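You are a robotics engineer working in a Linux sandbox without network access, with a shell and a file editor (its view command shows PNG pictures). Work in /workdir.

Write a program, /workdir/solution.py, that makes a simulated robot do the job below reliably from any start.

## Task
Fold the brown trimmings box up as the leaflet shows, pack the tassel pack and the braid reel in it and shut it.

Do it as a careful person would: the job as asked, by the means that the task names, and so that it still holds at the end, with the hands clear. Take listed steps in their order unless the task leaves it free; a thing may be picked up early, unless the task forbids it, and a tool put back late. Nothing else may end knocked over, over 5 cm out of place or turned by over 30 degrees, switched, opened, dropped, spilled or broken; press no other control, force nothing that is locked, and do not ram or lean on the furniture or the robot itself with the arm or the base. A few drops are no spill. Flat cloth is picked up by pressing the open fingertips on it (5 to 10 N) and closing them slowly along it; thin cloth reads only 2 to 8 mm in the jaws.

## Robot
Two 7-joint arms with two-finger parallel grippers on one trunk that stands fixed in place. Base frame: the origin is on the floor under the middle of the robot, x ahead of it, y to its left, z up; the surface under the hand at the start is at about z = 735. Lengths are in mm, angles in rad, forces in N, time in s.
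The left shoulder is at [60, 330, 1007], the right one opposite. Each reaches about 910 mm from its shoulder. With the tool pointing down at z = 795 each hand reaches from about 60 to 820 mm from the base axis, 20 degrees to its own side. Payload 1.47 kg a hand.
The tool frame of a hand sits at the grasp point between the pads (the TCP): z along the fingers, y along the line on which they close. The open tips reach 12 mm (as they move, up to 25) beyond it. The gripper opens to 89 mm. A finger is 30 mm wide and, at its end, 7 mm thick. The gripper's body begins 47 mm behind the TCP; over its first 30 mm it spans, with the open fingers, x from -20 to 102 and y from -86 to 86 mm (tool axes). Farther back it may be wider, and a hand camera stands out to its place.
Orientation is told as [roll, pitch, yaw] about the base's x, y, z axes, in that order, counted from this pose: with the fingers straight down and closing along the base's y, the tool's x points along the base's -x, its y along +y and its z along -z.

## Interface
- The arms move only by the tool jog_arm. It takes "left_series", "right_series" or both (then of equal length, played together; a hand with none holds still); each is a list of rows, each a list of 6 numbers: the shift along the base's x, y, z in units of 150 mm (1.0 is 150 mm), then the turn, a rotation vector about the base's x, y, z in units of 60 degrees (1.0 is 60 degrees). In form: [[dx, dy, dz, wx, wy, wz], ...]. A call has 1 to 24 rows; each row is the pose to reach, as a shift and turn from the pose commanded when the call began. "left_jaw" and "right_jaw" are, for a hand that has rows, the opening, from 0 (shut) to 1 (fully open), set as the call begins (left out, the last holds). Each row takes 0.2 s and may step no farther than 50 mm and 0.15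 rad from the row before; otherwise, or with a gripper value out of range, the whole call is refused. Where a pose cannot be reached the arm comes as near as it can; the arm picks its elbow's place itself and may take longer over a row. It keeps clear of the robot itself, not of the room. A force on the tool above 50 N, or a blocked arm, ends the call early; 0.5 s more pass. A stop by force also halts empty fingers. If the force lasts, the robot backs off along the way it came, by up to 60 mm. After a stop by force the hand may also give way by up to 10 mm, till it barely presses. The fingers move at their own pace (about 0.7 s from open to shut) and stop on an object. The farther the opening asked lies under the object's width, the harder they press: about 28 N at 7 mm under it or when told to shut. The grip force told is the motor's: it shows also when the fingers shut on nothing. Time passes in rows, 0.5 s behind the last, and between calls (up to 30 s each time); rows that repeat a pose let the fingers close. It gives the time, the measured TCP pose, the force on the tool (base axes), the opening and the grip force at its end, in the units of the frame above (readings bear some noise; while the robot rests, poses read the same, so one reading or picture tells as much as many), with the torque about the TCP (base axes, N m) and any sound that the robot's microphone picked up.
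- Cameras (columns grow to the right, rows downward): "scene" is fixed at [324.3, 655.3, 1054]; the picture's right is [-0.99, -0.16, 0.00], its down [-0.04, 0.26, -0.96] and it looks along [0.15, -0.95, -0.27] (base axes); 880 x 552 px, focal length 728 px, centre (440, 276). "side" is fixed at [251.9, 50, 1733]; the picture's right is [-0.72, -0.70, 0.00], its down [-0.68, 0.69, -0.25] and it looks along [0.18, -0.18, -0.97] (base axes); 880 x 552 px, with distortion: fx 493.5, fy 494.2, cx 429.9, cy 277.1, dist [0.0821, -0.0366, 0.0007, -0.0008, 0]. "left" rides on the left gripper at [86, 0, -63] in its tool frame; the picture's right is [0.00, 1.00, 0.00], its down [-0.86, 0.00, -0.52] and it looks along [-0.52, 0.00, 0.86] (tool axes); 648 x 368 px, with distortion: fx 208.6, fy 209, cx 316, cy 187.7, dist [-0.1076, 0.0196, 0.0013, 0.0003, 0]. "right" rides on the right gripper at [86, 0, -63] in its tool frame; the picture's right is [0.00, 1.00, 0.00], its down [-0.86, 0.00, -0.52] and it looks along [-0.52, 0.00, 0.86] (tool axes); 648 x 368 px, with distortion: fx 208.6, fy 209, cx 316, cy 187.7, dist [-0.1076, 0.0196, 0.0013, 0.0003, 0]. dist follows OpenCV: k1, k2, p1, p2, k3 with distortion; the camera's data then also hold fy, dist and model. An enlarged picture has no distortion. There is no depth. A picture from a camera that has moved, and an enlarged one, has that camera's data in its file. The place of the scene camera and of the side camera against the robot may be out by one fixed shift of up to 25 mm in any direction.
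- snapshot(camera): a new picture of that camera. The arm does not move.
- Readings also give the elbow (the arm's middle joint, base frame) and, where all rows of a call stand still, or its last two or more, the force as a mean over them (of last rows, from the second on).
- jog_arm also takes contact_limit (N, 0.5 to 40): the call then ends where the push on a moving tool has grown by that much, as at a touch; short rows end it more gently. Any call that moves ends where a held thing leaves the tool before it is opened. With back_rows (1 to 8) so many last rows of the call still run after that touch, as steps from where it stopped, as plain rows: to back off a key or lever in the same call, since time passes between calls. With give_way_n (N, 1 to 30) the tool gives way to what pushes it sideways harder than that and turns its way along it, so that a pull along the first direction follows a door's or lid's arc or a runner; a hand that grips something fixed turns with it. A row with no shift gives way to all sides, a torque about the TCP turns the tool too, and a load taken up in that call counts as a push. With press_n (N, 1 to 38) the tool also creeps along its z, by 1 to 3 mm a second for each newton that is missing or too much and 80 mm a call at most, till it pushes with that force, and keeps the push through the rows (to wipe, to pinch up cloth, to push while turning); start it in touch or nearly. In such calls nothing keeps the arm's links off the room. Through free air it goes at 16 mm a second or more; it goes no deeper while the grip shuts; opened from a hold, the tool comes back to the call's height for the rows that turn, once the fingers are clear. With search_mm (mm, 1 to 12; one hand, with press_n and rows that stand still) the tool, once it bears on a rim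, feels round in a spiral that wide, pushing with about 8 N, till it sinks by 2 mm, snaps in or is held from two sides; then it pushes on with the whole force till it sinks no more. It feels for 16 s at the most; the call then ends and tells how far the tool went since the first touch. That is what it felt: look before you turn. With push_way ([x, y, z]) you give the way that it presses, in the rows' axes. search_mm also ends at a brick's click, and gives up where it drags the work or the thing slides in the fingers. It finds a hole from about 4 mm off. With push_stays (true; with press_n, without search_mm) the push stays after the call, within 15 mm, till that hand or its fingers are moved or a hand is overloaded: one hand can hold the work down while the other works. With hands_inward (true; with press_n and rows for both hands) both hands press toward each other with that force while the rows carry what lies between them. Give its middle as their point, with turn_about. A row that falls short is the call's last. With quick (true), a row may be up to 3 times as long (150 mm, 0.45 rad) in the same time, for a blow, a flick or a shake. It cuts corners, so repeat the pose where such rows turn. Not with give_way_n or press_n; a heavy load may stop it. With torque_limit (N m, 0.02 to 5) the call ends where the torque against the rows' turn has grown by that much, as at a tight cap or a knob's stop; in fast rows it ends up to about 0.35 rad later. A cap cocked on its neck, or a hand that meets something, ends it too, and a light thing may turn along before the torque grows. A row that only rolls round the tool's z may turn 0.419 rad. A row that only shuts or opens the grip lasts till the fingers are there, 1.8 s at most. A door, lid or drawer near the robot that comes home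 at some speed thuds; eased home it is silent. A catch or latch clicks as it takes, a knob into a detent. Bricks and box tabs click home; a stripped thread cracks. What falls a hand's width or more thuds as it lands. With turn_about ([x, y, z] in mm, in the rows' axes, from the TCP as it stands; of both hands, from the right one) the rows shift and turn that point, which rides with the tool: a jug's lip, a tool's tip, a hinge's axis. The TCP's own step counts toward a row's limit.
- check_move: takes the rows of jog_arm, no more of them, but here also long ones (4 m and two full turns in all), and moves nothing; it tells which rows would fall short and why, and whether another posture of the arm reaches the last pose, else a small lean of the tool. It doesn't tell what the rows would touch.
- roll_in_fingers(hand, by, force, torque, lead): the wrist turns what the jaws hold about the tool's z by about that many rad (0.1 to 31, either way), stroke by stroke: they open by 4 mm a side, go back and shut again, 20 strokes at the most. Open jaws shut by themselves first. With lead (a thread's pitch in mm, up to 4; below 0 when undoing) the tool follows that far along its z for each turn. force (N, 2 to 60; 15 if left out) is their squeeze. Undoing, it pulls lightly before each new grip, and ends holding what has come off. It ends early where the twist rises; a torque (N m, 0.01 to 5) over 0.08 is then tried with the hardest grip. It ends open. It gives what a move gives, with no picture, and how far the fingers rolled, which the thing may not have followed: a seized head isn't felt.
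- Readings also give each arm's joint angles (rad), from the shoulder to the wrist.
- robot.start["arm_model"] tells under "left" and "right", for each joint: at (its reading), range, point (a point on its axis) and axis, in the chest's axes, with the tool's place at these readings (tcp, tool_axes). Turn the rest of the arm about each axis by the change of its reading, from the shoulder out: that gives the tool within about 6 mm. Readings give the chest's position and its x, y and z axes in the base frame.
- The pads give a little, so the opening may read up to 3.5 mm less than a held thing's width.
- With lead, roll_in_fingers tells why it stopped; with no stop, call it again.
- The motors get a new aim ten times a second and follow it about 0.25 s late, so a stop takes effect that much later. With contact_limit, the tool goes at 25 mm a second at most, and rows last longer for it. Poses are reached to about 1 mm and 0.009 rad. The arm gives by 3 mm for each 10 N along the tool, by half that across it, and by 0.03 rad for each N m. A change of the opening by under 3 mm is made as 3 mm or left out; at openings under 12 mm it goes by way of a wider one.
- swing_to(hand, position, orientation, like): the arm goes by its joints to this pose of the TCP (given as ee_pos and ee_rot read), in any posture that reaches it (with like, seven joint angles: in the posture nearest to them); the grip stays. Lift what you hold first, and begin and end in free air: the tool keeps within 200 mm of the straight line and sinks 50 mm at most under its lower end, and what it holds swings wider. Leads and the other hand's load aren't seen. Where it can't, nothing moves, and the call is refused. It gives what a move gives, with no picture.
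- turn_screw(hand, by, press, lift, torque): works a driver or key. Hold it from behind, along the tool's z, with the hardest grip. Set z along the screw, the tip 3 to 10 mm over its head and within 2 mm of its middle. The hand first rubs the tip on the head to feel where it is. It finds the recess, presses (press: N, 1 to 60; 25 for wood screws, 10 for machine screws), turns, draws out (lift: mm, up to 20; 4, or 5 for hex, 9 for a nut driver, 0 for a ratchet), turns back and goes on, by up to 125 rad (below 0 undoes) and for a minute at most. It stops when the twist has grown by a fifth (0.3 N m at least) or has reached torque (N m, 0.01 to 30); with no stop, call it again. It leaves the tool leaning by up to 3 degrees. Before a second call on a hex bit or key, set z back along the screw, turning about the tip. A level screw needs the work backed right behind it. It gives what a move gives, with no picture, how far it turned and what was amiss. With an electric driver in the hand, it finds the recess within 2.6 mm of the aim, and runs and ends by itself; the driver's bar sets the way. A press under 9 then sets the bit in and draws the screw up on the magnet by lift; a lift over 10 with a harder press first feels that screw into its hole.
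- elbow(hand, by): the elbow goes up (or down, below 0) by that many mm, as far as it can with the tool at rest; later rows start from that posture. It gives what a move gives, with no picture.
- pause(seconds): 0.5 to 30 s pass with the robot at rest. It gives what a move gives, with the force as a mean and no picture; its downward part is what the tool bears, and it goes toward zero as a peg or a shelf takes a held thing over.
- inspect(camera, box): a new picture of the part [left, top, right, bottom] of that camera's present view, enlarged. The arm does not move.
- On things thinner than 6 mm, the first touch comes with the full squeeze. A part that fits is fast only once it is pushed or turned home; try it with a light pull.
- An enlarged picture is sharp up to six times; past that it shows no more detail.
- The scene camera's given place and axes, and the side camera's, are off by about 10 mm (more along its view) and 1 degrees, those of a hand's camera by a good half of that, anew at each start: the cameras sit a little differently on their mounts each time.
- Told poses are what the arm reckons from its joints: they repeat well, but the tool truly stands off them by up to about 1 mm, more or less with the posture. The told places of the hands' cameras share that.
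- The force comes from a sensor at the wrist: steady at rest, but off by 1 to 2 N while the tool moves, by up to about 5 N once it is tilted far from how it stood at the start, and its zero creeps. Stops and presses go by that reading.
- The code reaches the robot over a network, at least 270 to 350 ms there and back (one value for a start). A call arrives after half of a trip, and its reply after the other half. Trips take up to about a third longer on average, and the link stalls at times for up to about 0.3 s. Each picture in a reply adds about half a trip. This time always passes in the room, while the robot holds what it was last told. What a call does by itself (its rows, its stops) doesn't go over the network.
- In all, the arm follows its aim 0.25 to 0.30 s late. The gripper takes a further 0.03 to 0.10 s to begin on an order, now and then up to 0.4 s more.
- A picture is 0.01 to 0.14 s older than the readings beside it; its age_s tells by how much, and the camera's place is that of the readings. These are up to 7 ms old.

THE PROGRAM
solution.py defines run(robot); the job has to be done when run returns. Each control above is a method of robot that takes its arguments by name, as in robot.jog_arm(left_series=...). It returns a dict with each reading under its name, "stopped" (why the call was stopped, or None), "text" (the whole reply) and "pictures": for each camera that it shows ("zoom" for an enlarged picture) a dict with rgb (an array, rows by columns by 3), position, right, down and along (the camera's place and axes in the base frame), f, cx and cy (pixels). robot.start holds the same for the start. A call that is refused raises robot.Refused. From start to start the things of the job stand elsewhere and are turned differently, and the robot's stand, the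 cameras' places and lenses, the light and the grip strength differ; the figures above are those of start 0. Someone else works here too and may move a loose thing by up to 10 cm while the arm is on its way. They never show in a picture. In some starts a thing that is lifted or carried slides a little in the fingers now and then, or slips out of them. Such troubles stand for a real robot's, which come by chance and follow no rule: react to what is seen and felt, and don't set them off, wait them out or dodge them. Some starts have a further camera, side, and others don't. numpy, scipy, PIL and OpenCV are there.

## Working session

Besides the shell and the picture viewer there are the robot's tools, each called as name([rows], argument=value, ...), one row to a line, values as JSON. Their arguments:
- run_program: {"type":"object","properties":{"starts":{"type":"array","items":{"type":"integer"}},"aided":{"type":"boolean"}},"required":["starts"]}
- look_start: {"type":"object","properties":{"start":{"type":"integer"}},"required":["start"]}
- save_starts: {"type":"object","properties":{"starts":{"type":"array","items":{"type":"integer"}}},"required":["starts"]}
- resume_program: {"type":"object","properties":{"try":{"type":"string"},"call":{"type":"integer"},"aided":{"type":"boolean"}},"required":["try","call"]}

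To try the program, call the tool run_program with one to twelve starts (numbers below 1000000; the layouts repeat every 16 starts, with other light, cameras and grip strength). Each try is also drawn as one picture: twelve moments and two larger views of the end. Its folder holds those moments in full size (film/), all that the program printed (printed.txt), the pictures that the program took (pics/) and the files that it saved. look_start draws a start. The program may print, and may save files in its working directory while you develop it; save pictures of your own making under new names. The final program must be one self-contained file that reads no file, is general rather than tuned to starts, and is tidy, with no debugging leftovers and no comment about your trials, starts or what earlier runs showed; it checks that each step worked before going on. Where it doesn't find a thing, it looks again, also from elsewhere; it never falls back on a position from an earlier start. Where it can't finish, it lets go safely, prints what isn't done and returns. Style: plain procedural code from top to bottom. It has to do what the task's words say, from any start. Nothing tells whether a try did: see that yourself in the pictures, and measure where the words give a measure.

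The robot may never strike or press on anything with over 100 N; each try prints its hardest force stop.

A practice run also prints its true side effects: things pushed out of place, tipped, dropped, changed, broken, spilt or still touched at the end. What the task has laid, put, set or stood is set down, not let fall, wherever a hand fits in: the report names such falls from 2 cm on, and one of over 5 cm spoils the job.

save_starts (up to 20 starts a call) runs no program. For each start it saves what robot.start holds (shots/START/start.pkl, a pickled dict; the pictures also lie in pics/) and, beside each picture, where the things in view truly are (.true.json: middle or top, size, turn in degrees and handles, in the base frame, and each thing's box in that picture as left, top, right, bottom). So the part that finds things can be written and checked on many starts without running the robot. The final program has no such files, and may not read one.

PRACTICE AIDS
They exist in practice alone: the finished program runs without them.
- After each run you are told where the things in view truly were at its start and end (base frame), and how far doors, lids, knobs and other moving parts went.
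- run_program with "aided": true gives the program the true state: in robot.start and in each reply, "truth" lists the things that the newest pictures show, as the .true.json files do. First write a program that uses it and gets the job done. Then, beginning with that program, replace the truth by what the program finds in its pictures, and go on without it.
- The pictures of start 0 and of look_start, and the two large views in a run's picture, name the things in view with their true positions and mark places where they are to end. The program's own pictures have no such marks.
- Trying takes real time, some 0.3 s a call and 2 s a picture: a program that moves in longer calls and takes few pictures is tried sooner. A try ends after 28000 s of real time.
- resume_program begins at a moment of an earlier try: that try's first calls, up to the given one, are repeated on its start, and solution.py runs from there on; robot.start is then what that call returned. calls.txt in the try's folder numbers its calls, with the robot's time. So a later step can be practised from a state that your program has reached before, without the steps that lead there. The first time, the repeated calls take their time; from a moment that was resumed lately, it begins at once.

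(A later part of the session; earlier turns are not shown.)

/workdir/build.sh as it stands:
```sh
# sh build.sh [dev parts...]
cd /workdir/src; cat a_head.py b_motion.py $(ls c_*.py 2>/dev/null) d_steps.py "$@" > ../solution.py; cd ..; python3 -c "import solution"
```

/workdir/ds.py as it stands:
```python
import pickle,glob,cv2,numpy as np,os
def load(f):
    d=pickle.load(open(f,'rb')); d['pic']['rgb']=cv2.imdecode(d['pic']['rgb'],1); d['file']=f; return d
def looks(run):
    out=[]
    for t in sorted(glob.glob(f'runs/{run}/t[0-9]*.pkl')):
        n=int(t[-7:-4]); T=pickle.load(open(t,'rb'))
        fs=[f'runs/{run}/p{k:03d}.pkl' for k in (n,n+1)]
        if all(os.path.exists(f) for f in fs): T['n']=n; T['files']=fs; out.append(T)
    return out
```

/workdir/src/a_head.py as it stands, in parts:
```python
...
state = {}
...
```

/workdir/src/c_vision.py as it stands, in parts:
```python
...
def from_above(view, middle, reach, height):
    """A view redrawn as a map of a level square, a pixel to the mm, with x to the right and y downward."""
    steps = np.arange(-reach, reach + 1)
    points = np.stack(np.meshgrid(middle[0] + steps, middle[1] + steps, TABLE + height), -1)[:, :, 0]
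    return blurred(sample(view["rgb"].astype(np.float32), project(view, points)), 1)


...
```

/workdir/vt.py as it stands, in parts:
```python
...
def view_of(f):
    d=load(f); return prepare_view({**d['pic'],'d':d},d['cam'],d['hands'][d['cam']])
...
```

```bash
cd /workdir && sed -n 420,570p src/d_steps.py; cat src/dev_x.py src/dev_resume.py src/dev_shadow.py src/dev_log.py src/dev_truth.py
```

```text
       *[behind_lid(angle, np.interp(angle, (60, 90), (30, 42)), -20) for angle in np.linspace(25, 90, 9)],
       *[on_lid(slope, np.interp(slope, (33, 90), (104, 100)), wrist(90, to_v=np.interp(slope, (60, 90), (-20, 0))), -20)
         for slope in np.linspace(80, 33, 8)])
    rise(["left"], 70)
    go("left", aim((-90, 150, 90), holding), aim((0, 150, 150), tucking), on_flap(35, 45, 0))
    go("left", on_flap(31, 66, 0), step=5)
    go("right", on_lid(45, 103, wrist(90, to_v=-20), -20),
       *[aim(point, backing, -15) for point in ((0, -100, 120), (0, -92, 11), (0, -77.5, 11))])
    go("left", *[on_flap(*stage) for stage in ((28, 84, 6), (25, 96, 7), (22, 101, 7), (19, 101, 7))], step=5)
    go("left", on_flap(10.5, 96, 7), step=5)
    call("pause", seconds=5)
    go("left", *[aim(point, tucking) for point in ((0, 92, 60), (0, 95, 115), (0, 40, 115))], step=20)
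    go("left", aim((0, 40, 57), tucking), step=10)
    call("pause", seconds=8)
    go("right", aim((0, -112, 10), RIGHT_ACROSS))
    rise(HANDS, 150)


# ---------------------------------------------------------------- the job

# The steps in the leaflet's order: what does each, the angles that it leaves, and the least that its own may be.
STEPS = {
    "far side": (fold_side, {"far side": 87, "far back ear": -12, "far front ear": -12}, 78),
    "near side": (fold_side, {"near side": 87, "near back ear": -12, "near front ear": -12}, 78),
    "far back ear": (fold_ear, {"far back ear": 78}, 65),
    "near back ear": (fold_ear, {"near back ear": 78}, 65),
    "far front ear": (fold_ear, {"far front ear": 85}, 70),
    "near front ear": (fold_ear, {"near front ear": 85}, 70),
    "front wall": (fold_front, {"front wall": 89.5, "wall top": 85, "inner wall": 94, "far front ear": 90,
                                "near front ear": 90, "far side": 89, "near side": 89}, 80),
    "near wing": (fold_wing, {"near wing": 92}, 82),
    "far wing": (fold_wing, {"far wing": 92}, 82),
    "flap": (fold_flap, {"flap": 55}, 38),
    "back wall": (fold_back, {"back wall": 38, "lid": 6, "flap": 48}, 22),
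    "tassel pack": (pack, {}, None),
    "braid reel": (pack, {}, None),
    "lid": (shut_lid, {"back wall": 88, "lid": 93.5, "flap": 86, "far back ear": 89, "near back ear": 89}, 85),
}


def shapes_after(name):
    """The shapes in which a step may have left the box, whether it worked or not."""
    if name == "front wall":
        shapes = [{"front wall": wall, "wall top": 0.6 * curl, "inner wall": 0.4 * curl}
                  for wall in range(0, 76, 3) for curl in range(0, 121, 10) if curl <= 3 * wall]
        return [STEPS[name][1]] + shapes * (state["clicks"] < 2)
    if name in ("back wall", "lid"):
        return [{"back wall": wall, "lid": lid, "flap": 55} for wall in range(0, 90, 4) for lid in range(0, 85, 6)]
    if name in PANELS:
        return [{name: angle} for angle in range(-30 if "ear" in name else 0, 110, 3)]
    return [{"back wall": state["angles"]["back wall"]}] if state["angles"]["back wall"] > 5 else [{}]


def is_done(name, fussy):
    """Whether a step has worked. If not `fussy`, a thing may lie anywhere in the box and the tabs need not click."""
    angles = state["angles"]
    if name in THINGS:
        seek(name)
        return np.linalg.norm(place_in_box(name) - THINGS[name][1]) < 14 if fussy else is_inside(name)
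    if name == "front wall" and (fussy or state["clicks"] >= 2):
        return state["clicks"] >= 2
    if name == "back wall":
        return angles[name] + 0.5 * angles["lid"] > STEPS[name][2]
    if name == "lid" and angles["back wall"] + angles["lid"] < 177:
        return False
    return angles[name] > STEPS[name][2]


def let_go():
    """Lift the hands clear, the one that pins the box last. One that is hemmed in follows the other."""
    first, second = sorted(HANDS, key=lambda hand: force_on(hand)[2])
    for hand in (first, second, first):
        try:
            rise([hand], 130)
        except (RuntimeError, state["robot"].Refused) as trouble:
            print(f"lifting the {hand} hand: {trouble}")


def attempt(action, name, more=0):
    """Try a step once and look at what came of it. Tell whether it went without trouble."""
    smooth = True
    try:
        action(name, more)
        state["angles"].update(STEPS[name][1] if name in STEPS else {})
    except (RuntimeError, state["robot"].Refused) as trouble:
        print(f"{name}: {trouble}")
        smooth = False
        let_go()
    look(shapes_after(name))
    return smooth


def carry_out(name):
    """Do a step until it has worked. A thing that has fallen into the box is taken up and set down again."""
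    for tries in range(5):
        for _ in range(2):
            movable = state["angles"]["far side"] > 70 and state["angles"]["lid"] < 25
            if movable and any(abs(state["box"] - best_place()) > (15, 20, 4)):
                attempt(shift_box, "placing the box")
        fussy = tries < 3
        smooth = attempt(STEPS[name][0], name, min(3 * tries, 6))
        if is_done(name, fussy) and (smooth or not fussy or name not in THINGS):
            return
    raise RuntimeError(f"the {name} will not go to its place")


def survey():
    """Find the blank and the things. Seeing the blank from several sides tells how the cameras sit on the hands."""
    for x, y in ((450, 0), (390, -50), (510, 50)):
        state["mounts"] = {hand: np.zeros(6) for hand in HANDS}
        spots = {"left": (x, y + 150, 270), "right": (x, y - 260, 270)}
        travel({hand: aim(spots[hand], wrist(180), frame=(0, 0, 0)) for hand in HANDS}, opening=0)
        views = [take_view(hand) for hand in HANDS]
        state["box"], fit = find_blank(views[1], vec(x - 10, y - 190, 0))
        if fit < 50:
            continue
        for stance in ((LEFT_ACROSS, RIGHT_ACROSS, -40, 130, 200), (LEFT_LEANING, RIGHT_FAR)):
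            stand_by(*stance)
            views += [take_view(hand) for hand in HANDS]
        state["box"] = settle(views, state["box"], FLAT, calibrate=True)[0]
        things = find_things(views[0], spots["left"], 300)
        if things == list(THINGS) and all(fit_of([view], state["box"], FLAT) > 45 for view in views):
            return
    raise RuntimeError("the flat box and the two things are not all to be seen")


def plan_room():
    """The two things lie in a line along their board, which gives its edge. The leaflet stands behind the box."""
    (ax, ay, _), (bx, by, _) = state["things"].values()
    along = vec(ax - bx, ay - by) / np.hypot(ax - bx, ay - by)
    state["board_edge"] = (ay + by) / 2 - 100 * abs(along[1]) - 70 * abs(along[0])
    state["work_x"] = state["box"][0] + np.interp(state["box"][0], (340, 530), (55, -15))


def run(robot):
    state.update(robot=robot, reading=robot.start, arms=robot.start["arm_model"], chest=vec(*robot.start["chest position"]))
    state.update(told={hand: measured(hand) for hand in HANDS}, angles=dict(FLAT), things={}, flat={}, clicks=0)
    to_do = list(STEPS)
    try:
        survey()
        plan_room()
        while to_do:
            carry_out(to_do[0])
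            to_do.pop(0)
        print("The box is folded, packed and shut.")
    except (RuntimeError, robot.Refused) as trouble:
        let_go()
        print(f"Stopped, as {trouble}. Not done: {', '.join(to_do)}.")

def put(name, u, v, z, yaw):
    log('SAY ---- put', name, u, v, z, yaw)
    close_in(name); take_hold(name); w = THINGS[name][0]
    go('left', over_thing(name, 80), aim((u, v, 80), wrist(yaw), opening=w), aim((u, v, z), wrist(yaw), opening=w))
    go('left', opening=w + (25 if z > 30 else 6)); rise(['left'], 130); look(shapes_after(name)); tell()
def tell():
    zoom((0, 60, 30), half=170); log('SAY TRUE', [(k[-4:], to_box(D['truth'][k]['centre']).round().tolist(), D['truth'][k]['yaw']) for k in (*THINGS, 'trimmings board') if k in D['truth']])
def recover(*names):
    for name in names:
        try: carry_out(name)
        except RuntimeError as e: log('SAY FAIL', e); raise
    tell()
def run(robot):
    resume(robot, *[418.83, -165.25, -0.22]); D['cams'] = robot.snapshot(camera='scene')['pictures']
    state.update(angles={'floor': 0.0, 'front wall': 88.6, 'wall top': 80.4, 'inner wall': 94.2, 'back wall': 33.5, 'lid': 8.6, 'flap': 52.1, 'far side': 88.8, 'far front ear': 87.1, 'far back ear': 79.6, 'far wing': 95.2, 'near side': 87.3, 'near front ear': 88.8, 'near back ear': 81.4, 'near wing': 90.8}, mounts={h: vec(*m) for h, m in {'left': [-2.13, 3.08, -6.9, 0.05, -0.5, 0.33], 'right': [4.4, -0.62, 9.04, 0.24, -0.35, -0.06]}.items()}, clicks=2, work_x=420, board_edge=45)
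    state['things'] = {'tassel pack': vec(396, -203, 0), 'braid reel': vec(514, 181, 0)}
    try:
        recover('braid reel')
        put('tassel pack', -25, 64, 70, 180); recover('tassel pack')
        put('tassel pack', -25, 86, 70, 185); recover('tassel pack')
        put('braid reel', 25, 88, 70, 270); recover('braid reel')
        put('tassel pack', 50, 295, 10, 180); put('braid reel', 50, 354, 10, 270); recover('tassel pack', 'braid reel')
    except Exception: log('EXC', traceback.format_exc()[-500:])
ARMS={'left': {'at': [0.07069, 0.16581, 0.46321, 1.8319, -0.08029, 1.16256, -2.58082], 'range': [[-3.05433, 3.05433], [-2.02458, 2.05949], [-3.05433, 3.05433], [-0.05236, 3.15905], [-3.05433, 3.05433], [-1.65806, 3.10669], [-3.05433, 3.05433]], 'point': [[60.0, 330.0, 0.0], [60.0, 330.0, 0.0], [108.2, 326.6, 289.0], [152.8, 299.9, 281.2], [448.3, 121.8, 216.1], [448.3, 121.8, 216.1], [512.7, 81.4, 119.1]], 'axis': [[0.0, 0.0, -1.0], [0.0707, 0.9975, 0.0], [-0.1646, 0.0117, -0.9863], [0.5028, 0.8612, -0.0737], [-0.7773, 0.4879, 0.3972], [0.5316, 0.847, -0.0001], [0.0003, -0.0001, 1.0]], 'slides': [False, False, False, False, False, False, False], 'tcp': [512.6, 81.4, -30.7], 'tool_axes': [[-1.0, -0.0003, 0.0003], [-0.0003, 1.0, 0.0001], [-0.0003, 0.0001, -1.0]]}, 'right': {'at': [-0.97791, -0.66113, 0.69516, 2.1869, 0.40177, 1.49557, 2.71503], 'range': [[-3.05433, 3.05433], [-2.02458, 2.05949], [-3.05433, 3.05433], [-0.05236, 3.15905], [-3.05433, 3.05433], [-1.65806, 3.10669], [-3.05433, 3.05433]], 'point': [[60.0, -330.0, 0.0], [60.0, -330.0, 0.0], [-40.5, -180.8, 231.3], [5.2, -188.4, 256.0], [333.5, -304.0, 302.6], [333.5, -304.0, 302.6], [402.9, -335.8, 205.9]], 'axis': [[0.0, 0.0, 1.0], [0.8294, 0.5587, 0.0], [-0.343, 0.5092, 0.7893], [0.3545, 0.8484, -0.3932],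 [0.9082, -0.4125, -0.0713], [0.4133, 0.9106, -0.0034], [0.0021, -0.0047, -1.0]], 'slides': [False, False, False, False, False, False, False], 'tcp': [403.2, -336.5, 56.1], 'tool_axes': [[-1.0, -0.0004, -0.0021], [-0.0004, 1.0, -0.0047], [0.0021, -0.0047, -1.0]]}}
def resume(robot,*box):
    state.update(robot=robot, reading=robot.start, arms=ARMS, chest=vec(0,0,1007), box=vec(*box), clicks=0, things={}, flat={})
    if 'left_ee_pos' not in robot.start: call('pause',seconds=0.5)
    state['told']={}
    for h in HANDS:
        F=vec(*state['reading'][h+'_wrist_force']);p,R=measured(h)
        state['told'][h]=(p-give(h,F) if np.linalg.norm(F)>3 else p,R)
_find_box = find_box
def find_box(views, shapes):
    n = D['n']; t = _time.process_time(); before = dict(box=state['box'], angles=dict(state['angles']))
    box, angles, fit = _find_box(views, shapes); t = _time.process_time() - t
    keys = list(shapes[0])[:3]; s = f"   LOOK {n - 1} {box.round(1)} fit {fit:.0f} cpu {t:.0f} " + ' '.join(f'{k}={angles[k]:.0f}' for k in keys)
    f = true = None
    if D['truth']:
        f = true_frame(D['fresh']); true = {**FLAT, **{k: t['now'] for k, t in D['truth'].items() if 'now' in t}}
        if f is not None: s += f" ERR {(box - f).round(1)} " + ' '.join(f'{k}:{angles[k]:.0f}/{true[k]:.0f}' for k in PANELS if abs(angles[k] - true[k]) > 4 and k in D['fresh'])
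    log(s); D['fresh'] = {}
    pickle.dump(dict(box=box if f is None else f, angles=true or angles, est=(box, angles, fit), before=before, shapes=shapes, mounts=state['mounts']), open(f"t{n - 1:03d}.pkl", 'wb'))
    return box, angles, fit
_look = look
def look(*a):
    D['fresh'] = {}; _look(*a)
_find_things = find_things
def find_things(*a):
    ok = _find_things(*a)
    log('   THING', *[(k[-4:], state['things'][k].round().astype(int).tolist(), state['flat'][k]) for k in ok], round(state['reel_fit'], 2)); return ok
_plan_room = plan_room
def plan_room():
    f = true_frame(D['truth']); log('   LOOK survey =', state['box'].round(1), 'ERR', None if f is None else (state['box'] - f).round(1), *[m.round(1) for m in state['mounts'].values()]); _plan_room()


# ================================================================ DEV: logging and dataset
import pickle, time as _time, traceback
np.set_printoptions(suppress=True); _log = open('log.txt', 'w', buffering=1); D = {'n': 0, 'truth': {}, 'fresh': {}, 't0': _time.time(), 'ang': {}}
def log(*a): _log.write(' '.join(str(x) for x in a) + '\n')
def tname(n):
    n = n.replace('brown trimmings box', '').strip() or 'base'
    return n.replace('left', 'far').replace('right', 'near').replace('lid wing', 'wing').replace('lid flap', 'flap')
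KNOWN = ('time', 'left_', 'right_', 'chest', 'left joints allow', 'right joints allow', 'stops so far')
_call = call
def call(control, **k):
    who = [f.name for f in traceback.extract_stack()[:-1] if f.name not in ('move', 'go', '<lambda>', 'call', '<listcomp>', '<dictcomp>')][-2:]
    try: r = _call(control, **k)
    except Exception as e:
        log('REFUSED', control, who, str(e)[:300]); raise
    D['n'] += 1
    for t in r.get('truth') or []:
        if control in ('snapshot', 'inspect'): D['truth'][tname(t['name'])] = D['fresh'][tname(t['name'])] = t
    if control in ('snapshot', 'inspect'):
        c = dict(list(r['pictures'].values())[0]); c['rgb'] = cv2.imencode('.png', c['rgb'])[1]
        pickle.dump(dict(cam=k['camera'], pic=c, truth={tname(t['name']): t for t in r.get('truth') or []}, who=who, stage=D.get('stage'),
                         hands={h: (*measured(h), opening_of(h)) for h in HANDS}, box=state.get('box'), angles=dict(state.get('angles', {}))), open(f"p{D['n']:03d}.pkl", 'wb'))
    elif control != 'check_move':
        s = f"[{D['n']}] {r['time']:.0f}s {'/'.join(who)}{'' if control == 'jog_arm' else ' ' + control}:"
        for h in HANDS:
            B = turned(UP, state['box'][2]) if 'box' in state else np.eye(3); F = vec(*r[h + '_wrist_force']) @ B
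            if h + '_series' in k or k.get('hand') == h or np.linalg.norm(F) > 3:
                p = to_box(fingertip(h)) if 'box' in state else fingertip(h)
                q = np.array(r[h + '_joint angles']); lo, hi = np.transpose(state['arms'][h]['range']); m = np.minimum(q - lo, hi - q)
                s += f" {h[0].upper()}{p.round(1).tolist()} F{F.round(0).astype(int).tolist()}" + (f" w{opening_of(h)}" if opening_of(h) > .5 else '') + (f" LIM q{m.argmin() + 1}={np.degrees(q[m.argmin()]):.0f}" if m.min() < .12 else '')
        log(s.replace(', ', ','), ' | '.join(l[:160] for l in r['text'].split('\n') if not l.startswith(KNOWN)))
    return r
LOC = {'back wall': (0, -76.64), 'front wall': (0, 76.7), 'far side': (91.5, 0), 'near side': (-91.5, 0)}
def true_frame(T):
    a = [LOC[k] for k in LOC if k in T]; b = [T[k]['pivot'][:2] for k in LOC if k in T]
    if 'base' in T: a.append((0, 0)); b.append(T['base']['centre'][:2])
    if len(a) < 3: return None
    a = np.array(a); b = np.array(b); a0 = a - a.mean(0); b0 = b - b.mean(0)
    th = np.degrees(np.arctan2((a0[:, 0] * b0[:, 1] - a0[:, 1] * b0[:, 0]).sum(), (a0 * b0).sum()))
    return vec(*(b.mean(0) - turned(UP, th)[:2, :2] @ a.mean(0)), th)
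def zoom(p=(0, 0, 30), cam='scene', half=200):
    c = D['cams'].get(cam) or D['cams']['scene']; cam = cam if cam in D['cams'] else 'scene'
    d = to_base(p) - c['position']; z = d @ c['along']; H, W = c['rgb'].shape[:2]
    x = c['cx'] + c['f'] * (d @ c['right']) / z; y = c['cy'] + c['f'] * (d @ c['down']) / z; a = min(half * c['f'] / z, W / 2); b = a * H / W
    x = np.clip(x, a, W - a); y = np.clip(y, b, H - b)
    r = _call('inspect', camera=cam, box=[int(x - a), int(y - b), int(x + a), int(y + b)]); D['n'] += 1
    for t in r.get('truth') or []: D['truth'][tname(t['name'])] = D['fresh'][tname(t['name'])] = t
    cv2.imwrite(f"z{D['n']:03d}.jpg", r['pictures']['zoom']['rgb'][..., ::-1])
def changed():
    s = ''
    for k, t in sorted(D['fresh'].items()):
        if 'now' in t and abs(t['now'] - D['ang'].get(k, 0)) > 1: s += f" {k}={t['now']}"; D['ang'][k] = t['now']
    return s
_run = run
def run(robot):
    D['cams'] = robot.start.get('pictures') or {}
    if 'scene' not in D['cams']: D['cams'] = robot.snapshot(camera='scene')['pictures']
    for t in robot.start.get('truth') or []: D['truth'][tname(t['name'])] = t
    try: _run(robot)
    except Exception as e:
        log('EXC', traceback.format_exc()[-900:]); zoom()
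    log('real seconds', round(_time.time() - D['t0']))
def print(*a):
    log('SAY', *a)
    if 'box' in state: D['fresh'] = {}; zoom(); log('   NOW', changed())
_look = None
def probe():
    D['fresh'] = {}; zoom((0,0,60),half=170); zoom((0,0,60),cam='side',half=170); f = true_frame(D['fresh']); log('   PROBE', None if f is None else (f - state['box']).round(1), changed())
def look():
    n = D['n']; D['fresh'] = {}
    for h in HANDS: call('snapshot', camera=h)
    if true_frame(D['fresh']) is None or len([1 for t in D['fresh'].values() if 'now' in t]) < 13: call('snapshot', camera='scene') if 'box' not in state else zoom((0,-50,40),half=260)
    f = true_frame(D['fresh'])
    if f is not None: state['box'] = f
    state.setdefault('angles', {k: 0 for k in list(STEPS) + ['inner wall', 'wall top']}).update({k: t['now'] for k, t in D['fresh'].items() if 'now' in t})
    log('   LOOK', state['box'].round(1), changed())
    pickle.dump(dict(box=state['box'], angles=dict(state['angles']), fresh=D['fresh']), open(f"t{n + 1:03d}.pkl", 'wb'))
def find_thing(k):
    call('snapshot', camera='left'); t = D['truth'][k]
    state['things'][k] = (*t['centre'][:2], t['foot_top_z'][1] - TABLE, (t['yaw'] + 80) % 180 - 80 if 'tassel' in k else 0)
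    log('   THING', k, state['things'][k]); return True
```

```bash
cd /workdir && ls runs | tail -22; ls runs/042_start107 runs/042_start107/pics | head -80; cat lk.sh; diff /tmp/src_041/d_steps.py src/d_steps.py | head -250
```

```text
036_start61
037_start52
038_start52
039_start52
040_start100
040_start101
040_start102
040_start103
040_start104
040_start105
040_start112
040_start113
041_start103
041_start106
041_start107
041_start108
041_start109
041_start110
041_start111
041_start114
041_start115
042_start107
runs/042_start107:
calls.txt
film
film.png
log.txt
p004.pkl
p006.pkl
p008.pkl
p011.pkl
p019.pkl
p023.pkl
p032.pkl
p033.pkl
p036.pkl
p049.pkl
p050.pkl
p054.pkl
p057.pkl
p065.pkl
p069.pkl
p078.pkl
p079.pkl
p082.pkl
p095.pkl
p096.pkl
p100.pkl
p103.pkl
p111.pkl
p115.pkl
p124.pkl
p125.pkl
p128.pkl
p141.pkl
p142.pkl
p146.pkl
p149.pkl
p157.pkl
p161.pkl
p170.pkl
p171.pkl
p174.pkl
p178.pkl
p181.pkl
p190.pkl
p191.pkl
p195.pkl
p198.pkl
p200.pkl
p203.pkl
p205.pkl
p208.pkl
p210.pkl
p213.pkl
p221.pkl
p224.pkl
p233.pkl
p234.pkl
p236.pkl
p239.pkl
p242.pkl
p250.pkl
p253.pkl
p263.pkl
p264.pkl
p266.pkl
p269.pkl
p272.pkl
p281.pkl
p282.pkl
p286.pkl
p289.pkl
p297.pkl
p300.pkl
p310.pkl
p311.pkl
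p313.pkl
p316.pkl
p319.pkl
p329.pkl
p330.pkl
grep -E "LOOK|SAY|THING|EXC|Error|REFUSED" runs/$1/log.txt | sed 's/LOOK//;s/cpu [0-9]*//;s/ \[[^]]*\] fit/ fit/;s/  */ /g; s/ wall//g;s/far /f./g;s/near /n./g;s/back ear/be/g;s/front ear/fe/g;s/the force on the tool passed.*/50N/' | cut -c1-${2:-120}
301c301
<     "tassel pack": dashes([*both_halves((42.5, -22.5), (42.5, 22.5)), (42.5, -22.5)], 0),
---
>     "tassel pack": dashes([*both_halves((42.5, -22.5), (42.5, 22.5)), (42.5, -22.5)], 0)[:, 0],
303c303
<     "box": dashes([*both_halves((90, -73), (90, 72)), (90, -73)], 0),
---
>     "box": dashes([*both_halves((90, -73), (90, 72)), (90, -73)], 0)[:, 0],
309,310c309
<     width, _, yaw = THINGS[name]
<     return aim((0, 0, height), wrist(yaw), opening=width, frame=state["things"][name])
---
>     return aim((0, 0, height), wrist(180), opening=THINGS[name][0], frame=state["things"][name])
320a320,325
> def neighbours(name):
>     """Points along the box's walls and round the other thing."""
>     frames = {**state["things"], "box": state["box"]}
>     return {other: to_base(OUTLINES[other], frame) for other, frame in frames.items() if other != name}
> 
> 
322,323c327
<     """The play that the other thing and the box's walls leave a finger beside a thing, with the hand turned so."""
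<     width, _, yaw = THINGS[name]
---
>     """The play that a thing's neighbours leave a finger beside it, with the hand turned so."""
325,328c329,331
<     for other, frame in {**state["things"], "box": state["box"]}.items():
<         if other != name:
<             across, along, _ = abs(to_box(to_base(OUTLINES[other], frame), state["things"][name] + (0, 0, yaw + turn))).T
<             room = min(room, along[across < 19].min(initial=200) - width / 2 - (22 if other == "box" else 11))
---
>     for other, points in neighbours(name).items():
>         across, along, _ = abs(to_box(points, state["things"][name] + (0, 0, turn))).T
>         room = min(room, along[across < 19].min(initial=200) - THINGS[name][0] / 2 - (22 if other == "box" else 11))
339a343,344
>             if name == "braid reel":
>                 state["things"][name][2] = max((0, 30, 60, 90, 120, -30), key=lambda turn: finger_room(name, turn))
343a349,362
> def draw_clear(name):
>     """Draw a thing that leans or is hemmed in away from its neighbours, with the fingertips on its top."""
>     frame, points = state["things"][name], np.concatenate(list(neighbours(name).values()))
>     ways = [vec(*cos_sin(angle), 0) for angle in range(0, 360, 15)]
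>     way = max(ways, key=lambda way: sum(np.hypot(*(points - frame - far * way).T[:2]).min() for far in (5, 15, 30)))
>     go("left", aim((0, 0, 75), wrist(180), frame=frame))
>     go("left", opening=0)
>     go("left", aim((0, 0, 12), wrist(180), frame=frame), step=3, contact_limit=4)
>     press("left", 4, -UP)
>     position, axes = state["told"]["left"]
>     go("left", (position + 30 * way, axes), step=1.5, press_n=4)
>     rise(["left"], 100)
> 
> 
345c364
<     """Feel the way down on either side of a thing and grip it low. The reel is gripped where there is most room."""
---
>     """Feel the way down on either side of a thing and grip it low."""
347,348d365
<     if name == "braid reel":
<         state["things"][name][2] = max((0, -30, 30, -60, 60, -90), key=lambda turn: finger_room(name, turn))
370,372c387,388
<     if name == "tassel pack" and finger_room(name) < 11 + 2 * more and not any(map(is_inside, THINGS)):
<         # The reel lies too close for a finger to pass between the two, so it goes in first.
<         pack("braid reel", more)
---
>     if finger_room(name) < 11 + more or not state["flat"][name]:
>         draw_clear(name)
498,499d513
<     if name in THINGS and is_inside(name) and is_done(name, fussy=True):
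<         return
542c556
<     state.update(told={hand: measured(hand) for hand in HANDS}, angles=dict(FLAT), things={}, clicks=0)
---
>     state.update(told={hand: measured(hand) for hand in HANDS}, angles=dict(FLAT), things={}, flat={}, clicks=0)
```

```bash
cd /workdir && grep -nE "SAY|THING|EXC" runs/042_start107/log.txt | cut -c1-170; echo; sed -n '/^\[21[0-9]\]/,/^\[23[0-3]\]/p' runs/042_start107/log.txt | cut -c1-190 | head -60
```

```text
4:   THING 0.58
6:   THING 0.55
8:   THING ('pack', [400, -203, 0], np.True_) ('reel', [448, -125, 0], True) 1.25
11:   THING ('pack', [403, -201, 0], np.True_) ('reel', [437, -126, 0], False) 0.72
19:   THING ('pack', [405, -202, 0], np.True_) ('reel', [458, -130, 0], True) 1.49
23:   THING ('pack', [411, -204, -3], np.True_) ('reel', [459, -131, 0], True) 1.84
26:SAY braid reel: the fingers came down on something
36:   THING ('pack', [399, -221, 3], np.True_) ('reel', [445, -144, 0], True) 1.5
53:   THING ('pack', [403, -203, 0], np.True_) ('reel', [452, -127, 0], True) 1.88
56:   THING ('pack', [405, -201, 0], np.True_) ('reel', [451, -127, 0], True) 1.83
64:   THING ('pack', [404, -204, 0], np.True_) ('reel', [457, -133, 0], True) 1.48
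68:   THING ('pack', [410, -207, 0], np.True_) ('reel', [458, -134, 0], True) 1.85
71:SAY braid reel: the fingers came down on something
81:   THING ('pack', [397, -233, 5], np.True_) ('reel', [442, -155, 0], True) 1.48
98:   THING ('pack', [404, -204, 0], np.True_) ('reel', [451, -127, 0], True) 1.85
101:   THING ('pack', [406, -202, 0], np.True_) ('reel', [451, -127, 0], True) 1.83
109:   THING ('pack', [404, -205, 0], np.True_) ('reel', [457, -134, 0], True) 1.48
113:   THING ('pack', [410, -208, 0], np.True_) ('reel', [458, -135, 0], True) 1.83
116:SAY braid reel: the fingers came down on something
126:   THING ('pack', [399, -222, 5], np.True_) ('reel', [445, -145, 0], True) 1.6
143:   THING ('pack', [403, -204, 0], np.True_) ('reel', [451, -128, 0], True) 1.88
146:   THING ('pack', [405, -202, 0], np.True_) ('reel', [451, -128, 0], True) 1.84
154:   THING ('pack', [403, -205, 0], np.True_) ('reel', [458, -135, 0], True) 1.56
158:   THING ('pack', [410, -207, 0], np.True_) ('reel', [459, -136, 0], True) 1.87
161:SAY braid reel: the fingers came down on something
171:   THING ('pack', [399, -214, 5], np.True_) ('reel', [450, -142, 0], True) 1.62
172:SAY TRUE [('pack', [-24.0, -40.0, 11.0], -177.0), ('reel', [32.0, 34.0, 11.0], 121.0), ('oard', [80.0, 330.0, 4.0], 129.0)]
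173:SAY ---- put tassel pack -25 64 70 180
176:   THING ('pack', [401, -220, 2], np.True_) ('reel', [450, -143, 0], True) 1.88
179:   THING ('pack', [402, -220, 3], np.True_) ('reel', [451, -143, 0], True) 1.87
189:SAY TRUE [('pack', [-29.0, 58.0, 34.0], -178.0), ('reel', [32.0, 34.0, 11.0], 121.0), ('oard', [81.0, 330.0, 4.0], 129.0)]
192:   THING ('pack', [377, -112, 6], np.False_) ('reel', [451, -143, 0], True) 1.82
195:   THING ('pack', [370, -127, 0], np.False_) ('reel', [450, -143, 0], True) 1.74
197:   THING ('pack', [379, -119, 3], np.False_) ('reel', [450, -142, 0], True) 1.79
200:   THING ('pack', [360, -125, 9], np.False_) ('reel', [450, -143, 0], True) 1.75
202:   THING ('pack', [380, -122, 0], np.False_) ('reel', [450, -143, 0], True) 1.77
205:   THING ('pack', [362, -122, 11], np.False_) ('reel', [450, -143, 0], True) 1.78
207:   THING ('pack', [380, -123, 1], np.False_) ('reel', [450, -142, 0], True) 1.78
210:   THING ('pack', [370, -120, 2], np.False_) ('reel', [450, -143, 0], True) 1.8
218:   THING ('pack', [392, -154, 0], np.True_) ('reel', [451, -143, 0], True) 1.61
221:   THING ('pack', [392, -152, 0], np.True_) ('reel', [450, -143, 0], True) 1.49
225:SAY tassel pack: the fingers came down on something
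233:   THING ('pack', [392, -150, 0], np.True_) ('reel', [451, -142, 0], True) 1.57
236:   THING ('pack', [391, -151, 3], np.True_) ('reel', [451, -142, 0], True) 1.56
239:   THING ('pack', [391, -152, 3], np.True_) ('reel', [451, -141, 0], True) 1.5
247:   THING ('pack', [385, -158, 0], np.True_) ('reel', [451, -143, 0], True) 1.68
250:   THING ('pack', [385, -157, 0], np.True_) ('reel', [451, -142, 0], True) 1.7
262:   THING ('pack', [398, -217, 2], np.True_) ('reel', [452, -143, 0], True) 1.88
263:SAY TRUE [('pack', [-25.0, -39.0, 11.0], -177.0), ('reel', [33.0, 33.0, 11.0], 121.0), ('oard', [81.0, 329.0, 4.0], 129.0)]
264:SAY ---- put tassel pack -25 86 70 185
266:   THING ('pack', [399, -216, 3], np.True_) ('reel', [451, -143, 0], True) 1.91
269:   THING ('pack', [399, -217, 2], np.True_) ('reel', [451, -143, 0], True) 1.89
279:SAY TRUE [('pack', [-35.0, 121.0, 8.0], -171.0), ('reel', [32.0, 33.0, 11.0], 121.0), ('oard', [79.0, 329.0, 4.0], 129.0)]
282:   THING ('pack', [384, -56, 3], np.True_) ('reel', [451, -143, 0], True) 1.91
285:   THING ('pack', [386, -57, 9], np.True_) ('reel', [451, -143, 0], True) 1.35
293:   THING ('pack', [384, -30, 9], np.True_) ('reel', [451, -142, 0], True) 1.6
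296:   THING ('pack', [386, -28, 9], np.True_) 0.56
308:   THING ('pack', [392, -218, 2], np.True_) ('reel', [451, -144, 0], True) 1.91
309:SAY TRUE [('pack', [-32.0, -40.0, 11.0], -177.0), ('reel', [32.0, 32.0, 11.0], 121.0), ('oard', [80.0, 330.0, 4.0], 129.0)]
310:SAY ---- put braid reel 25 88 70 270
312:   THING ('pack', [394, -216, 3], np.True_) ('reel', [451, -143, 0], True) 1.9
315:   THING ('pack', [397, -214, 0], np.True_) ('reel', [451, -144, 0], True) 1.86
326:SAY TRUE [('pack', [-32.0, -39.0, 11.0], -177.0), ('reel', [25.0, 144.0, 8.0], -116.0), ('oard', [82.0, 330.0, 4.0], 129.0)]
330:   THING ('pack', [390, -214, 4], np.True_) ('reel', [439, -32, 0], False) 0.72
334:   THING 0.73
336:   THING ('reel', [440, -31, 0], False) 0.73
339:   THING 0.65
341:   THING ('reel', [440, -32, 0], False) 0.72
344:   THING 0.7
346:   THING 0.72
348:   THING ('pack', [391, -215, 6], np.True_) ('reel', [440, -31, 0], False) 0.65
351:   THING 0.73
352:SAY braid reel: it does not lie still
360:   THING ('reel', [440, -32, 0], False) 0.73
363:   THING ('reel', [440, -32, 0], False) 0.7
366:   THING 0.68
368:   THING ('reel', [440, -32, 0], False) 0.68
371:   THING 0.71
373:   THING ('reel', [440, -32, 0], False) 0.72
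376:   THING 0.75
378:   THING ('reel', [440, -31, 0], False) 0.71
381:   THING 0.71
382:SAY braid reel: it does not lie still
390:   THING ('reel', [440, -32, 0], False) 0.8
393:   THING ('reel', [440, -32, 0], False) 0.72
396:   THING 0.69
398:   THING ('reel', [440, -32, 0], False) 0.69
401:   THING 0.7
403:   THING ('reel', [441, -31, 0], False) 0.67
406:   THING 0.72
408:   THING ('reel', [440, -32, 0], False) 0.66
411:   THING 0.69
412:SAY braid reel: it does not lie still
420:   THING ('reel', [440, -32, 0], False) 0.7
423:   THING 0.7
425:   THING ('pack', [392, -216, 3], np.True_) ('reel', [441, -31, 0], False) 0.69
428:   THING 0.73
430:   THING ('reel', [440, -32, 0], False) 0.71
433:   THING 0.63
435:   THING ('reel', [440, -32, 0], False) 0.66
438:   THING 0.72
440:   THING ('reel', [440, -32, 0], False) 0.72
443:   THING 0.71
444:SAY braid reel: it does not lie still
452:   THING ('reel', [440, -32, 0], False) 0.74
455:   THING ('reel', [440, -32, 0], False) 0.71
458:   THING 0.7
460:   THING ('reel', [440, -32, 0], False) 0.67
463:   THING 0.69
465:   THING ('reel', [440, -32, 0], False) 0.7
468:   THING 0.73
470:   THING ('reel', [440, -32, 0], False) 0.65
473:   THING 0.69
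474:SAY braid reel: it does not lie still
482:   THING ('reel', [440, -32, 0], False) 0.71
483:SAY FAIL the braid reel will not go to its place
484:EXC Traceback (most recent call last):

[211] 1080s close_in/travel: L[-35.0,55.6,150.7] F[-1,-1,0] w88.8 
[212] 1082s pack/close_in: L[-35.4,55.7,66.6] F[-1,-1,0] w88.8 
   THING ('pack', [370, -120, 2], np.False_) ('reel', [450, -143, 0], True) 1.8
[214] 1084s pack/draw_clear: L[-45.4,59.9,87.1] F[-1,-1,0] w88.8 
[215] 1086s pack/draw_clear: L[-45.5,59.7,74.9] F[-1,0,0] 
[216] 1088s pack/draw_clear: L[-45.4,59.0,56.9] F[-2,0,1] stopped in row 9 (left hand): the force on the tool changed by as much as was asked; the commanded pose now lies on the row's line, 
[217] 1090s draw_clear/press: L[-45.2,58.5,56.6] F[-2,-1,4] 
[218] 1095s pack/draw_clear: L[-46.4,28.9,55.4] F[0,-1,2] 
[219] 1097s draw_clear/rise: L[-46.5,28.6,99.7] F[-1,-1,0] 
[220] 1098s seek/travel: L[-46.3,60.4,151.8] F[-1,0,0] w88.8 
   THING ('pack', [392, -154, 0], np.True_) ('reel', [451, -143, 0], True) 1.61
[222] 1100s close_in/travel: L[-25.3,24.5,150.8] F[-1,0,0] w88.8 
[223] 1102s pack/close_in: L[-25.8,24.6,65.7] F[-1,-1,0] w88.8 
   THING ('pack', [392, -152, 0], np.True_) ('reel', [450, -143, 0], True) 1.49
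[225] 1104s pack/take_hold: L[-25.9,26.3,57.7] F[-1,-1,0] w54.7 
[226] 1106s pack/take_hold: L[-25.9,26.2,22.1] F[0,-1,0] w54.7 
[227] 1108s pack/take_hold: L[-26.2,25.9,14.4] F[-1,-1,1] w54.7 stopped in row 9 (left hand): the force on the tool changed by as much as was asked; the commanded pose now lies on the row's 
SAY tassel pack: the fingers came down on something
   NOW 
[229] 1110s let_go/rise: R[-0.5,-290.2,242.1] F[1,-1,0] 
[230] 1112s let_go/rise: L[-26.3,26.4,129.9] F[-1,0,0] w54.7 
```

```bash
cd /workdir && sed -n '48,84p' runs/042_start107/log.txt | cut -c1-170; sed -n '310,336p' runs/042_start107/log.txt | cut -c1-170; ls runs/042_start107/z* runs/042_start107/pics | head -120 | tr '\n' ' '
```

```text
[48] 786s travel/swing swing_to: R[-9.9,-170.5,240.2] F[0,-1,0] 
   LOOK 49 [ 420.8 -164.4    0.1] fit 286 cpu 2 back wall=32 ERR [1.7 0.4 0. ] far back ear:80/84
[51] 791s attempt/pack: R[-0.1,-290.1,239.9] F[0,-1,0] 
[52] 793s seek/travel: L[25.1,20.8,152.8] F[-1,-1,0] w88.8 
[53] 796s travel/swing swing_to: L[25.0,20.7,152.0] F[-1,-1,0] w88.8 
   THING ('pack', [403, -203, 0], np.True_) ('reel', [452, -127, 0], True) 1.88
[55] 798s close_in/travel: L[31.0,37.9,149.5] F[-1,0,0] w88.8 
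[56] 799s pack/close_in: L[31.7,37.6,65.0] F[-1,0,0] w88.8 
   THING ('pack', [405, -201, 0], np.True_) ('reel', [451, -127, 0], True) 1.83
[58] 803s pack/draw_clear: L[30.2,38.1,87.5] F[-1,0,0] w88.8 
[59] 804s pack/draw_clear: L[29.8,38.0,75.1] F[-1,-1,0] 
[60] 810s pack/draw_clear: L[30.4,37.6,19.8] F[0,-1,0] stopped in row 21 (left hand): the force on the tool changed by as much as was asked; the commanded pose now lies o
[61] 812s draw_clear/press: L[30.3,37.6,19.7] F[-1,1,3] 
[62] 817s pack/draw_clear: L[50.9,16.0,19.6] F[-2,1,5] 
[63] 818s draw_clear/rise: L[50.4,15.9,101.4] F[-1,0,0] 
[64] 820s seek/travel: L[30.8,37.5,151.9] F[-1,-1,0] w88.8 
   THING ('pack', [404, -204, 0], np.True_) ('reel', [457, -133, 0], True) 1.48
[66] 822s close_in/travel: L[37.1,31.7,149.1] F[-1,-1,0] w88.8 
[67] 824s travel/swing swing_to: L[36.1,31.3,149.3] F[-1,0,0] w88.8 
[68] 826s pack/close_in: L[36.3,31.3,65.3] F[-1,-1,0] w88.8 
   THING ('pack', [410, -207, 0], np.True_) ('reel', [458, -134, 0], True) 1.85
[70] 830s pack/take_hold: L[37.0,31.1,58.1] F[-1,1,2] w66.0 
[71] 832s pack/take_hold: L[37.0,30.8,58.0] F[-1,1,3] w66.0 stopped in row 1 (left hand): the force on the tool changed by as much as was asked; the commanded pose now li
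SAY braid reel: the fingers came down on something
   NOW  inner wall=96.5 wall top=82.7
[73] 834s let_go/rise: R[-0.7,-288.2,242.0] F[0,-1,0] 
[74] 835s let_go/rise: L[37.2,31.0,129.5] F[-1,0,0] w65.5 
[75] 837s let_go/rise: R[-0.0,-289.4,244.0] F[0,-1,0] 
[76] 839s look/travel: L[-91.4,101.9,220.6] F[-1,-1,0] R[-10.5,-171.0,239.6] F[0,-1,0] 
[77] 842s travel/swing swing_to: L[-85.2,89.9,225.2] F[-1,1,0] 
   LOOK 78 [ 416.1 -195.4    4.8] fit 273 cpu 2 back wall=31 ERR [ 2.6  0.6 -0.1] far back ear:79/84 far wing:98/93
[80] 847s seek/travel: L[50.0,51.6,154.7] F[-1,1,0] w88.8 
[81] 850s travel/swing swing_to: L[46.8,57.6,152.1] F[-1,0,-1] w88.8 
   THING ('pack', [397, -233, 5], np.True_) ('reel', [442, -155, 0], True) 1.48
[83] 853s stand_by/travel: L[-0.0,153.8,195.8] F[-1,0,0] R[0.4,-88.6,202.8] F[0,-1,0] 
[84] 856s travel/swing swing_to: L[-0.0,140.4,200.2] F[-1,0,0] 
[85] 859s travel/swing swing_to: R[0.2,-100.7,200.2] F[1,-1,0] 
SAY ---- put braid reel 25 88 70 270
[315] 1258s seek/travel: L[34.1,30.9,152.9] F[-1,-1,0] w88.3 
   THING ('pack', [394, -216, 3], np.True_) ('reel', [451, -143, 0], True) 1.9
[317] 1260s close_in/travel: L[34.5,31.9,149.7] F[0,-1,0] w88.3 
[318] 1262s put/close_in: L[35.0,31.4,65.1] F[0,-1,0] w88.3 
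   THING ('pack', [397, -214, 0], np.True_) ('reel', [451, -144, 0], True) 1.86
[320] 1266s put/take_hold: L[34.6,30.9,58.6] F[-1,-1,0] w66.5 
[321] 1268s put/take_hold: L[34.7,30.9,24.0] F[0,-1,0] w66.5 
[322] 1271s put/take_hold: L[35.1,30.4,11.0] F[-1,-1,0] w66.5 stopped in row 11 (left hand): the force on the tool changed by as much as was asked; the commanded pose now
[323] 1273s put/take_hold: L[34.7,30.8,9.2] F[0,-1,0] w55.7 
[324] 1274s run/put: L[24.6,88.6,70.2] F[-1,-1,0] w55.7 
[325] 1276s run/put: L[24.2,88.5,76.4] F[-1,-1,0] w80.7 
[326] 1278s put/rise: L[23.7,89.5,129.7] F[-1,-1,0] w80.7 
[327] 1279s look/travel: L[-91.6,102.3,221.4] F[-1,-1,0] R[-10.0,-170.0,240.1] F[1,-1,0] 
[328] 1282s travel/swing swing_to: L[-84.6,89.9,225.2] F[-1,0,0] 
   LOOK 329 [ 417.5 -178.     2.9] fit 294 cpu 1 back wall=28 ERR [ 1.6  0.4 -0.1] 
SAY TRUE [('pack', [-32.0, -39.0, 11.0], -177.0), ('reel', [25.0, 144.0, 8.0], -116.0), ('oard', [82.0, 330.0, 4.0], 129.0)]
[332] 1287s attempt/pack: R[0.2,-291.1,240.6] F[1,-1,0] 
[333] 1289s seek/travel: L[38.2,25.9,155.3] F[-1,0,0] w88.8 
[334] 1293s travel/swing swing_to: L[35.4,32.8,152.2] F[-1,-1,0] w88.8 
   THING ('pack', [390, -214, 4], np.True_) ('reel', [439, -32, 0], False) 0.72
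[336] 1296s close_in/travel: L[28.7,143.9,149.1] F[-1,-1,0] w88.8 
[337] 1300s travel/swing swing_to: L[28.5,145.0,149.3] F[0,-1,0] w88.8 
[338] 1301s pack/close_in: L[29.1,144.6,65.0] F[-1,-1,0] w88.8 
   THING 0.73
[340] 1303s seek/travel: L[28.0,144.8,151.2] F[0,-1,0] w88.8 
   THING ('reel', [440, -31, 0], False) 0.73
runs/042_start107/z026.jpg runs/042_start107/z072.jpg runs/042_start107/z118.jpg runs/042_start107/z164.jpg runs/042_start107/z175.jpg runs/042_start107/z192.jpg runs/042_start107/z228.jpg runs/042_start107/z267.jpg runs/042_start107/z283.jpg runs/042_start107/z314.jpg runs/042_start107/z331.jpg runs/042_start107/z357.jpg runs/042_start107/z387.jpg runs/042_start107/z417.jpg runs/042_start107/z449.jpg runs/042_start107/z479.jpg  runs/042_start107/pics: 354_scene.json 354_scene.png 358_left.json 358_left.png 360_left.json 360_left.png 362_left.json 362_left.png 365_left.json 365_left.png 374_left.json 374_left.png 378_left.json 378_left.png 381_zoom.json 381_zoom.png 387_left.json 387_left.png 388_right.json 388_right.png 391_left.json 391_left.png 405_left.json 405_left.png 406_right.json 406_right.png 410_left.json 410_left.png 413_left.json 413_left.png 422_left.json 422_left.png 426_left.json 426_left.png 429_zoom.json 429_zoom.png 435_left.json 435_left.png 436_right.json 436_right.png 439_left.json 439_left.png 453_left.json 453_left.png 454_right.json 454_right.png 458_left.json 458_left.png 461_left.json 461_left.png 470_left.json 470_left.png 474_left.json 474_left.png 477_zoom.json 477_zoom.png 483_left.json 483_left.png 484_right.json 484_right.png 487_left.json 487_left.png 501_left.json 501_left.png 502_right.json 502_right.png 506_left.json 506_left.png 509_left.json 509_left.png 518_left.json 518_left.png 522_left.json 522_left.png 525_zoom.json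 525_zoom.png 531_left.json 531_left.png 532_right.json 532_right.png 535_left.json 535_left.png 536_zoom.json 536_zoom.png 539_left.json 539_left.png 542_left.json 542_left.png 552_left.json 552_left.png 553_right.json 553_right.png 554_zoom.json 554_zoom.png 557_left.json 557_left.png 560_left.json 560_left.png 562_left.json 562_left.png 565_left.json 565_left.png 
```

```bash
cd /workdir && cat t4.py; cat vt.py | head -50; sh build.sh
```

```text
from vt import *
M=pickle.load(open('mounts.pkl','rb')); n=0; hit=[]; miss=0; notflat=[]
for r in sorted(x[5:] for x in glob.glob('runs/0[3-9]*')):
    ts=sorted(glob.glob(f'runs/{r}/t[0-9]*.pkl'))
    if not ts: continue
    state['mounts']=pickle.load(open(ts[0],'rb')).get('mounts') or M.get(r)
    if not state['mounts']: continue
    for k,f in enumerate(sorted(glob.glob(f'runs/{r}/p[0-9]*.pkl'))):
        d=pickle.load(open(f,'rb'))
        if d['cam']=='left' and (k==0 or d['who'][0] in('pick_up','pack','seek','close_in','is_done')):
            v=view_of(f); tcp=d['hands']['left'][0]; h=tcp[2]-TABLE-22; R=125 if h<80 else min(int(h+50),300); n+=1
            c=from_above(v,tcp,R,21); p,a,b=spot_pack(c),spot_reel(c),spot_oval(c)
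            P=lambda x: None if not x else (x[0]-R+tcp[:2]).round()
            if p and not p[2]: notflat.append((f[5:-4],round(h),P(p).tolist()))
            if a and a[2]:
                if b and abs(a[0]-b[0]).max()<6: hit.append(state['oval_fit'])
                else: miss+=1
            elif b: print('oval only',f[5:],round(h),P(b),round(state['oval_fit'],3))
np.set_printoptions(precision=3); print(n,len(hit),miss,np.percentile(hit,(50,90,100))); print(len(notflat),notflat[:14])
import os; os.environ['OMP_NUM_THREADS']='1'; os.environ['OPENBLAS_NUM_THREADS']='1'
from ds import *; from mont import mont
import time,sys
cv2.setNumThreads(1); np.set_printoptions(suppress=True,precision=1,linewidth=200)
exec(''.join(open('src/'+f).read() for f in ('a_head.py','b_motion.py','c_vision.py')))
RUNS=[r[5:] for r in sorted(glob.glob('runs/0[23]*')) if os.path.exists(r+'/t004.pkl') and r[5:8]!='030']
def reset(): state['mounts']={h:np.zeros(6) for h in HANDS}
def view_of(f):
    d=load(f); return prepare_view({**d['pic'],'d':d},d['cam'],d['hands'][d['cam']])
def overlay(v,box,ang,names=None,S=2):
    im=cv2.resize(v['rgb'][...,::-1].copy(),None,fx=S,fy=S,interpolation=cv2.INTER_CUBIC)
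    for p in project(v,to_base(in_place(edges_in_sight(v,box,ang,names or PANELS),folded(ang))[:,0],box)):
        x,y=int(round((p.real+.5)*S-.5)),int(round((p.imag+.5)*S-.5))
        if 0<=x<im.shape[1] and 0<=y<im.shape[0]: im[y,x]=(255,255,0)
    return im
FLAT=dict.fromkeys(PANELS,0.)
```

```bash
cd /workdir && cat mont.py; cat > /tmp/q.py <<'E'
import sys; sys.path.insert(0,'/workdir')
from vt import *
r='runs/042_start107/'
state['mounts']=pickle.load(open(r+'t329.pkl','rb'))['mounts']
ims=[]
for n in (335,339,341,344):
    f=r+f'p{n}.pkl'; d=pickle.load(open(f,'rb')); v=view_of(f)
    c=from_above(v,(440,-32),70,21)
    ims.append(cv2.resize(np.uint8(c[...,::-1]),None,fx=2,fy=2))
cv2.imwrite('v/a.png',np.hstack(ims))
E
python3 /tmp/q.py
```

```text
import sys,cv2,numpy as np
def mont(files,out,cols=2,scale=1.0,labels=None):
    ims=[cv2.imread(f) if isinstance(f,str) else f for f in files]
    ims=[cv2.resize(i,None,fx=scale,fy=scale,interpolation=cv2.INTER_AREA if scale<1 else cv2.INTER_CUBIC) for i in ims]
    h=max(i.shape[0] for i in ims); w=max(i.shape[1] for i in ims)
    rows=(len(ims)+cols-1)//cols
    M=np.zeros((rows*h,cols*w,3),np.uint8)
    for k,i in enumerate(ims):
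        r,c=divmod(k,cols); M[r*h:r*h+i.shape[0],c*w:c*w+i.shape[1]]=i
        l=labels[k] if labels else (files[k].split('/')[-1] if isinstance(files[k],str) else str(k))
        cv2.putText(M,l,(c*w+4,r*h+14),0,0.45,(0,0,0),3);cv2.putText(M,l,(c*w+4,r*h+14),0,0.45,(0,255,255),1)
    cv2.imwrite(out,M)
if __name__=='__main__':
    mont(sys.argv[4:],sys.argv[1],int(sys.argv[2]),float(sys.argv[3]))
```

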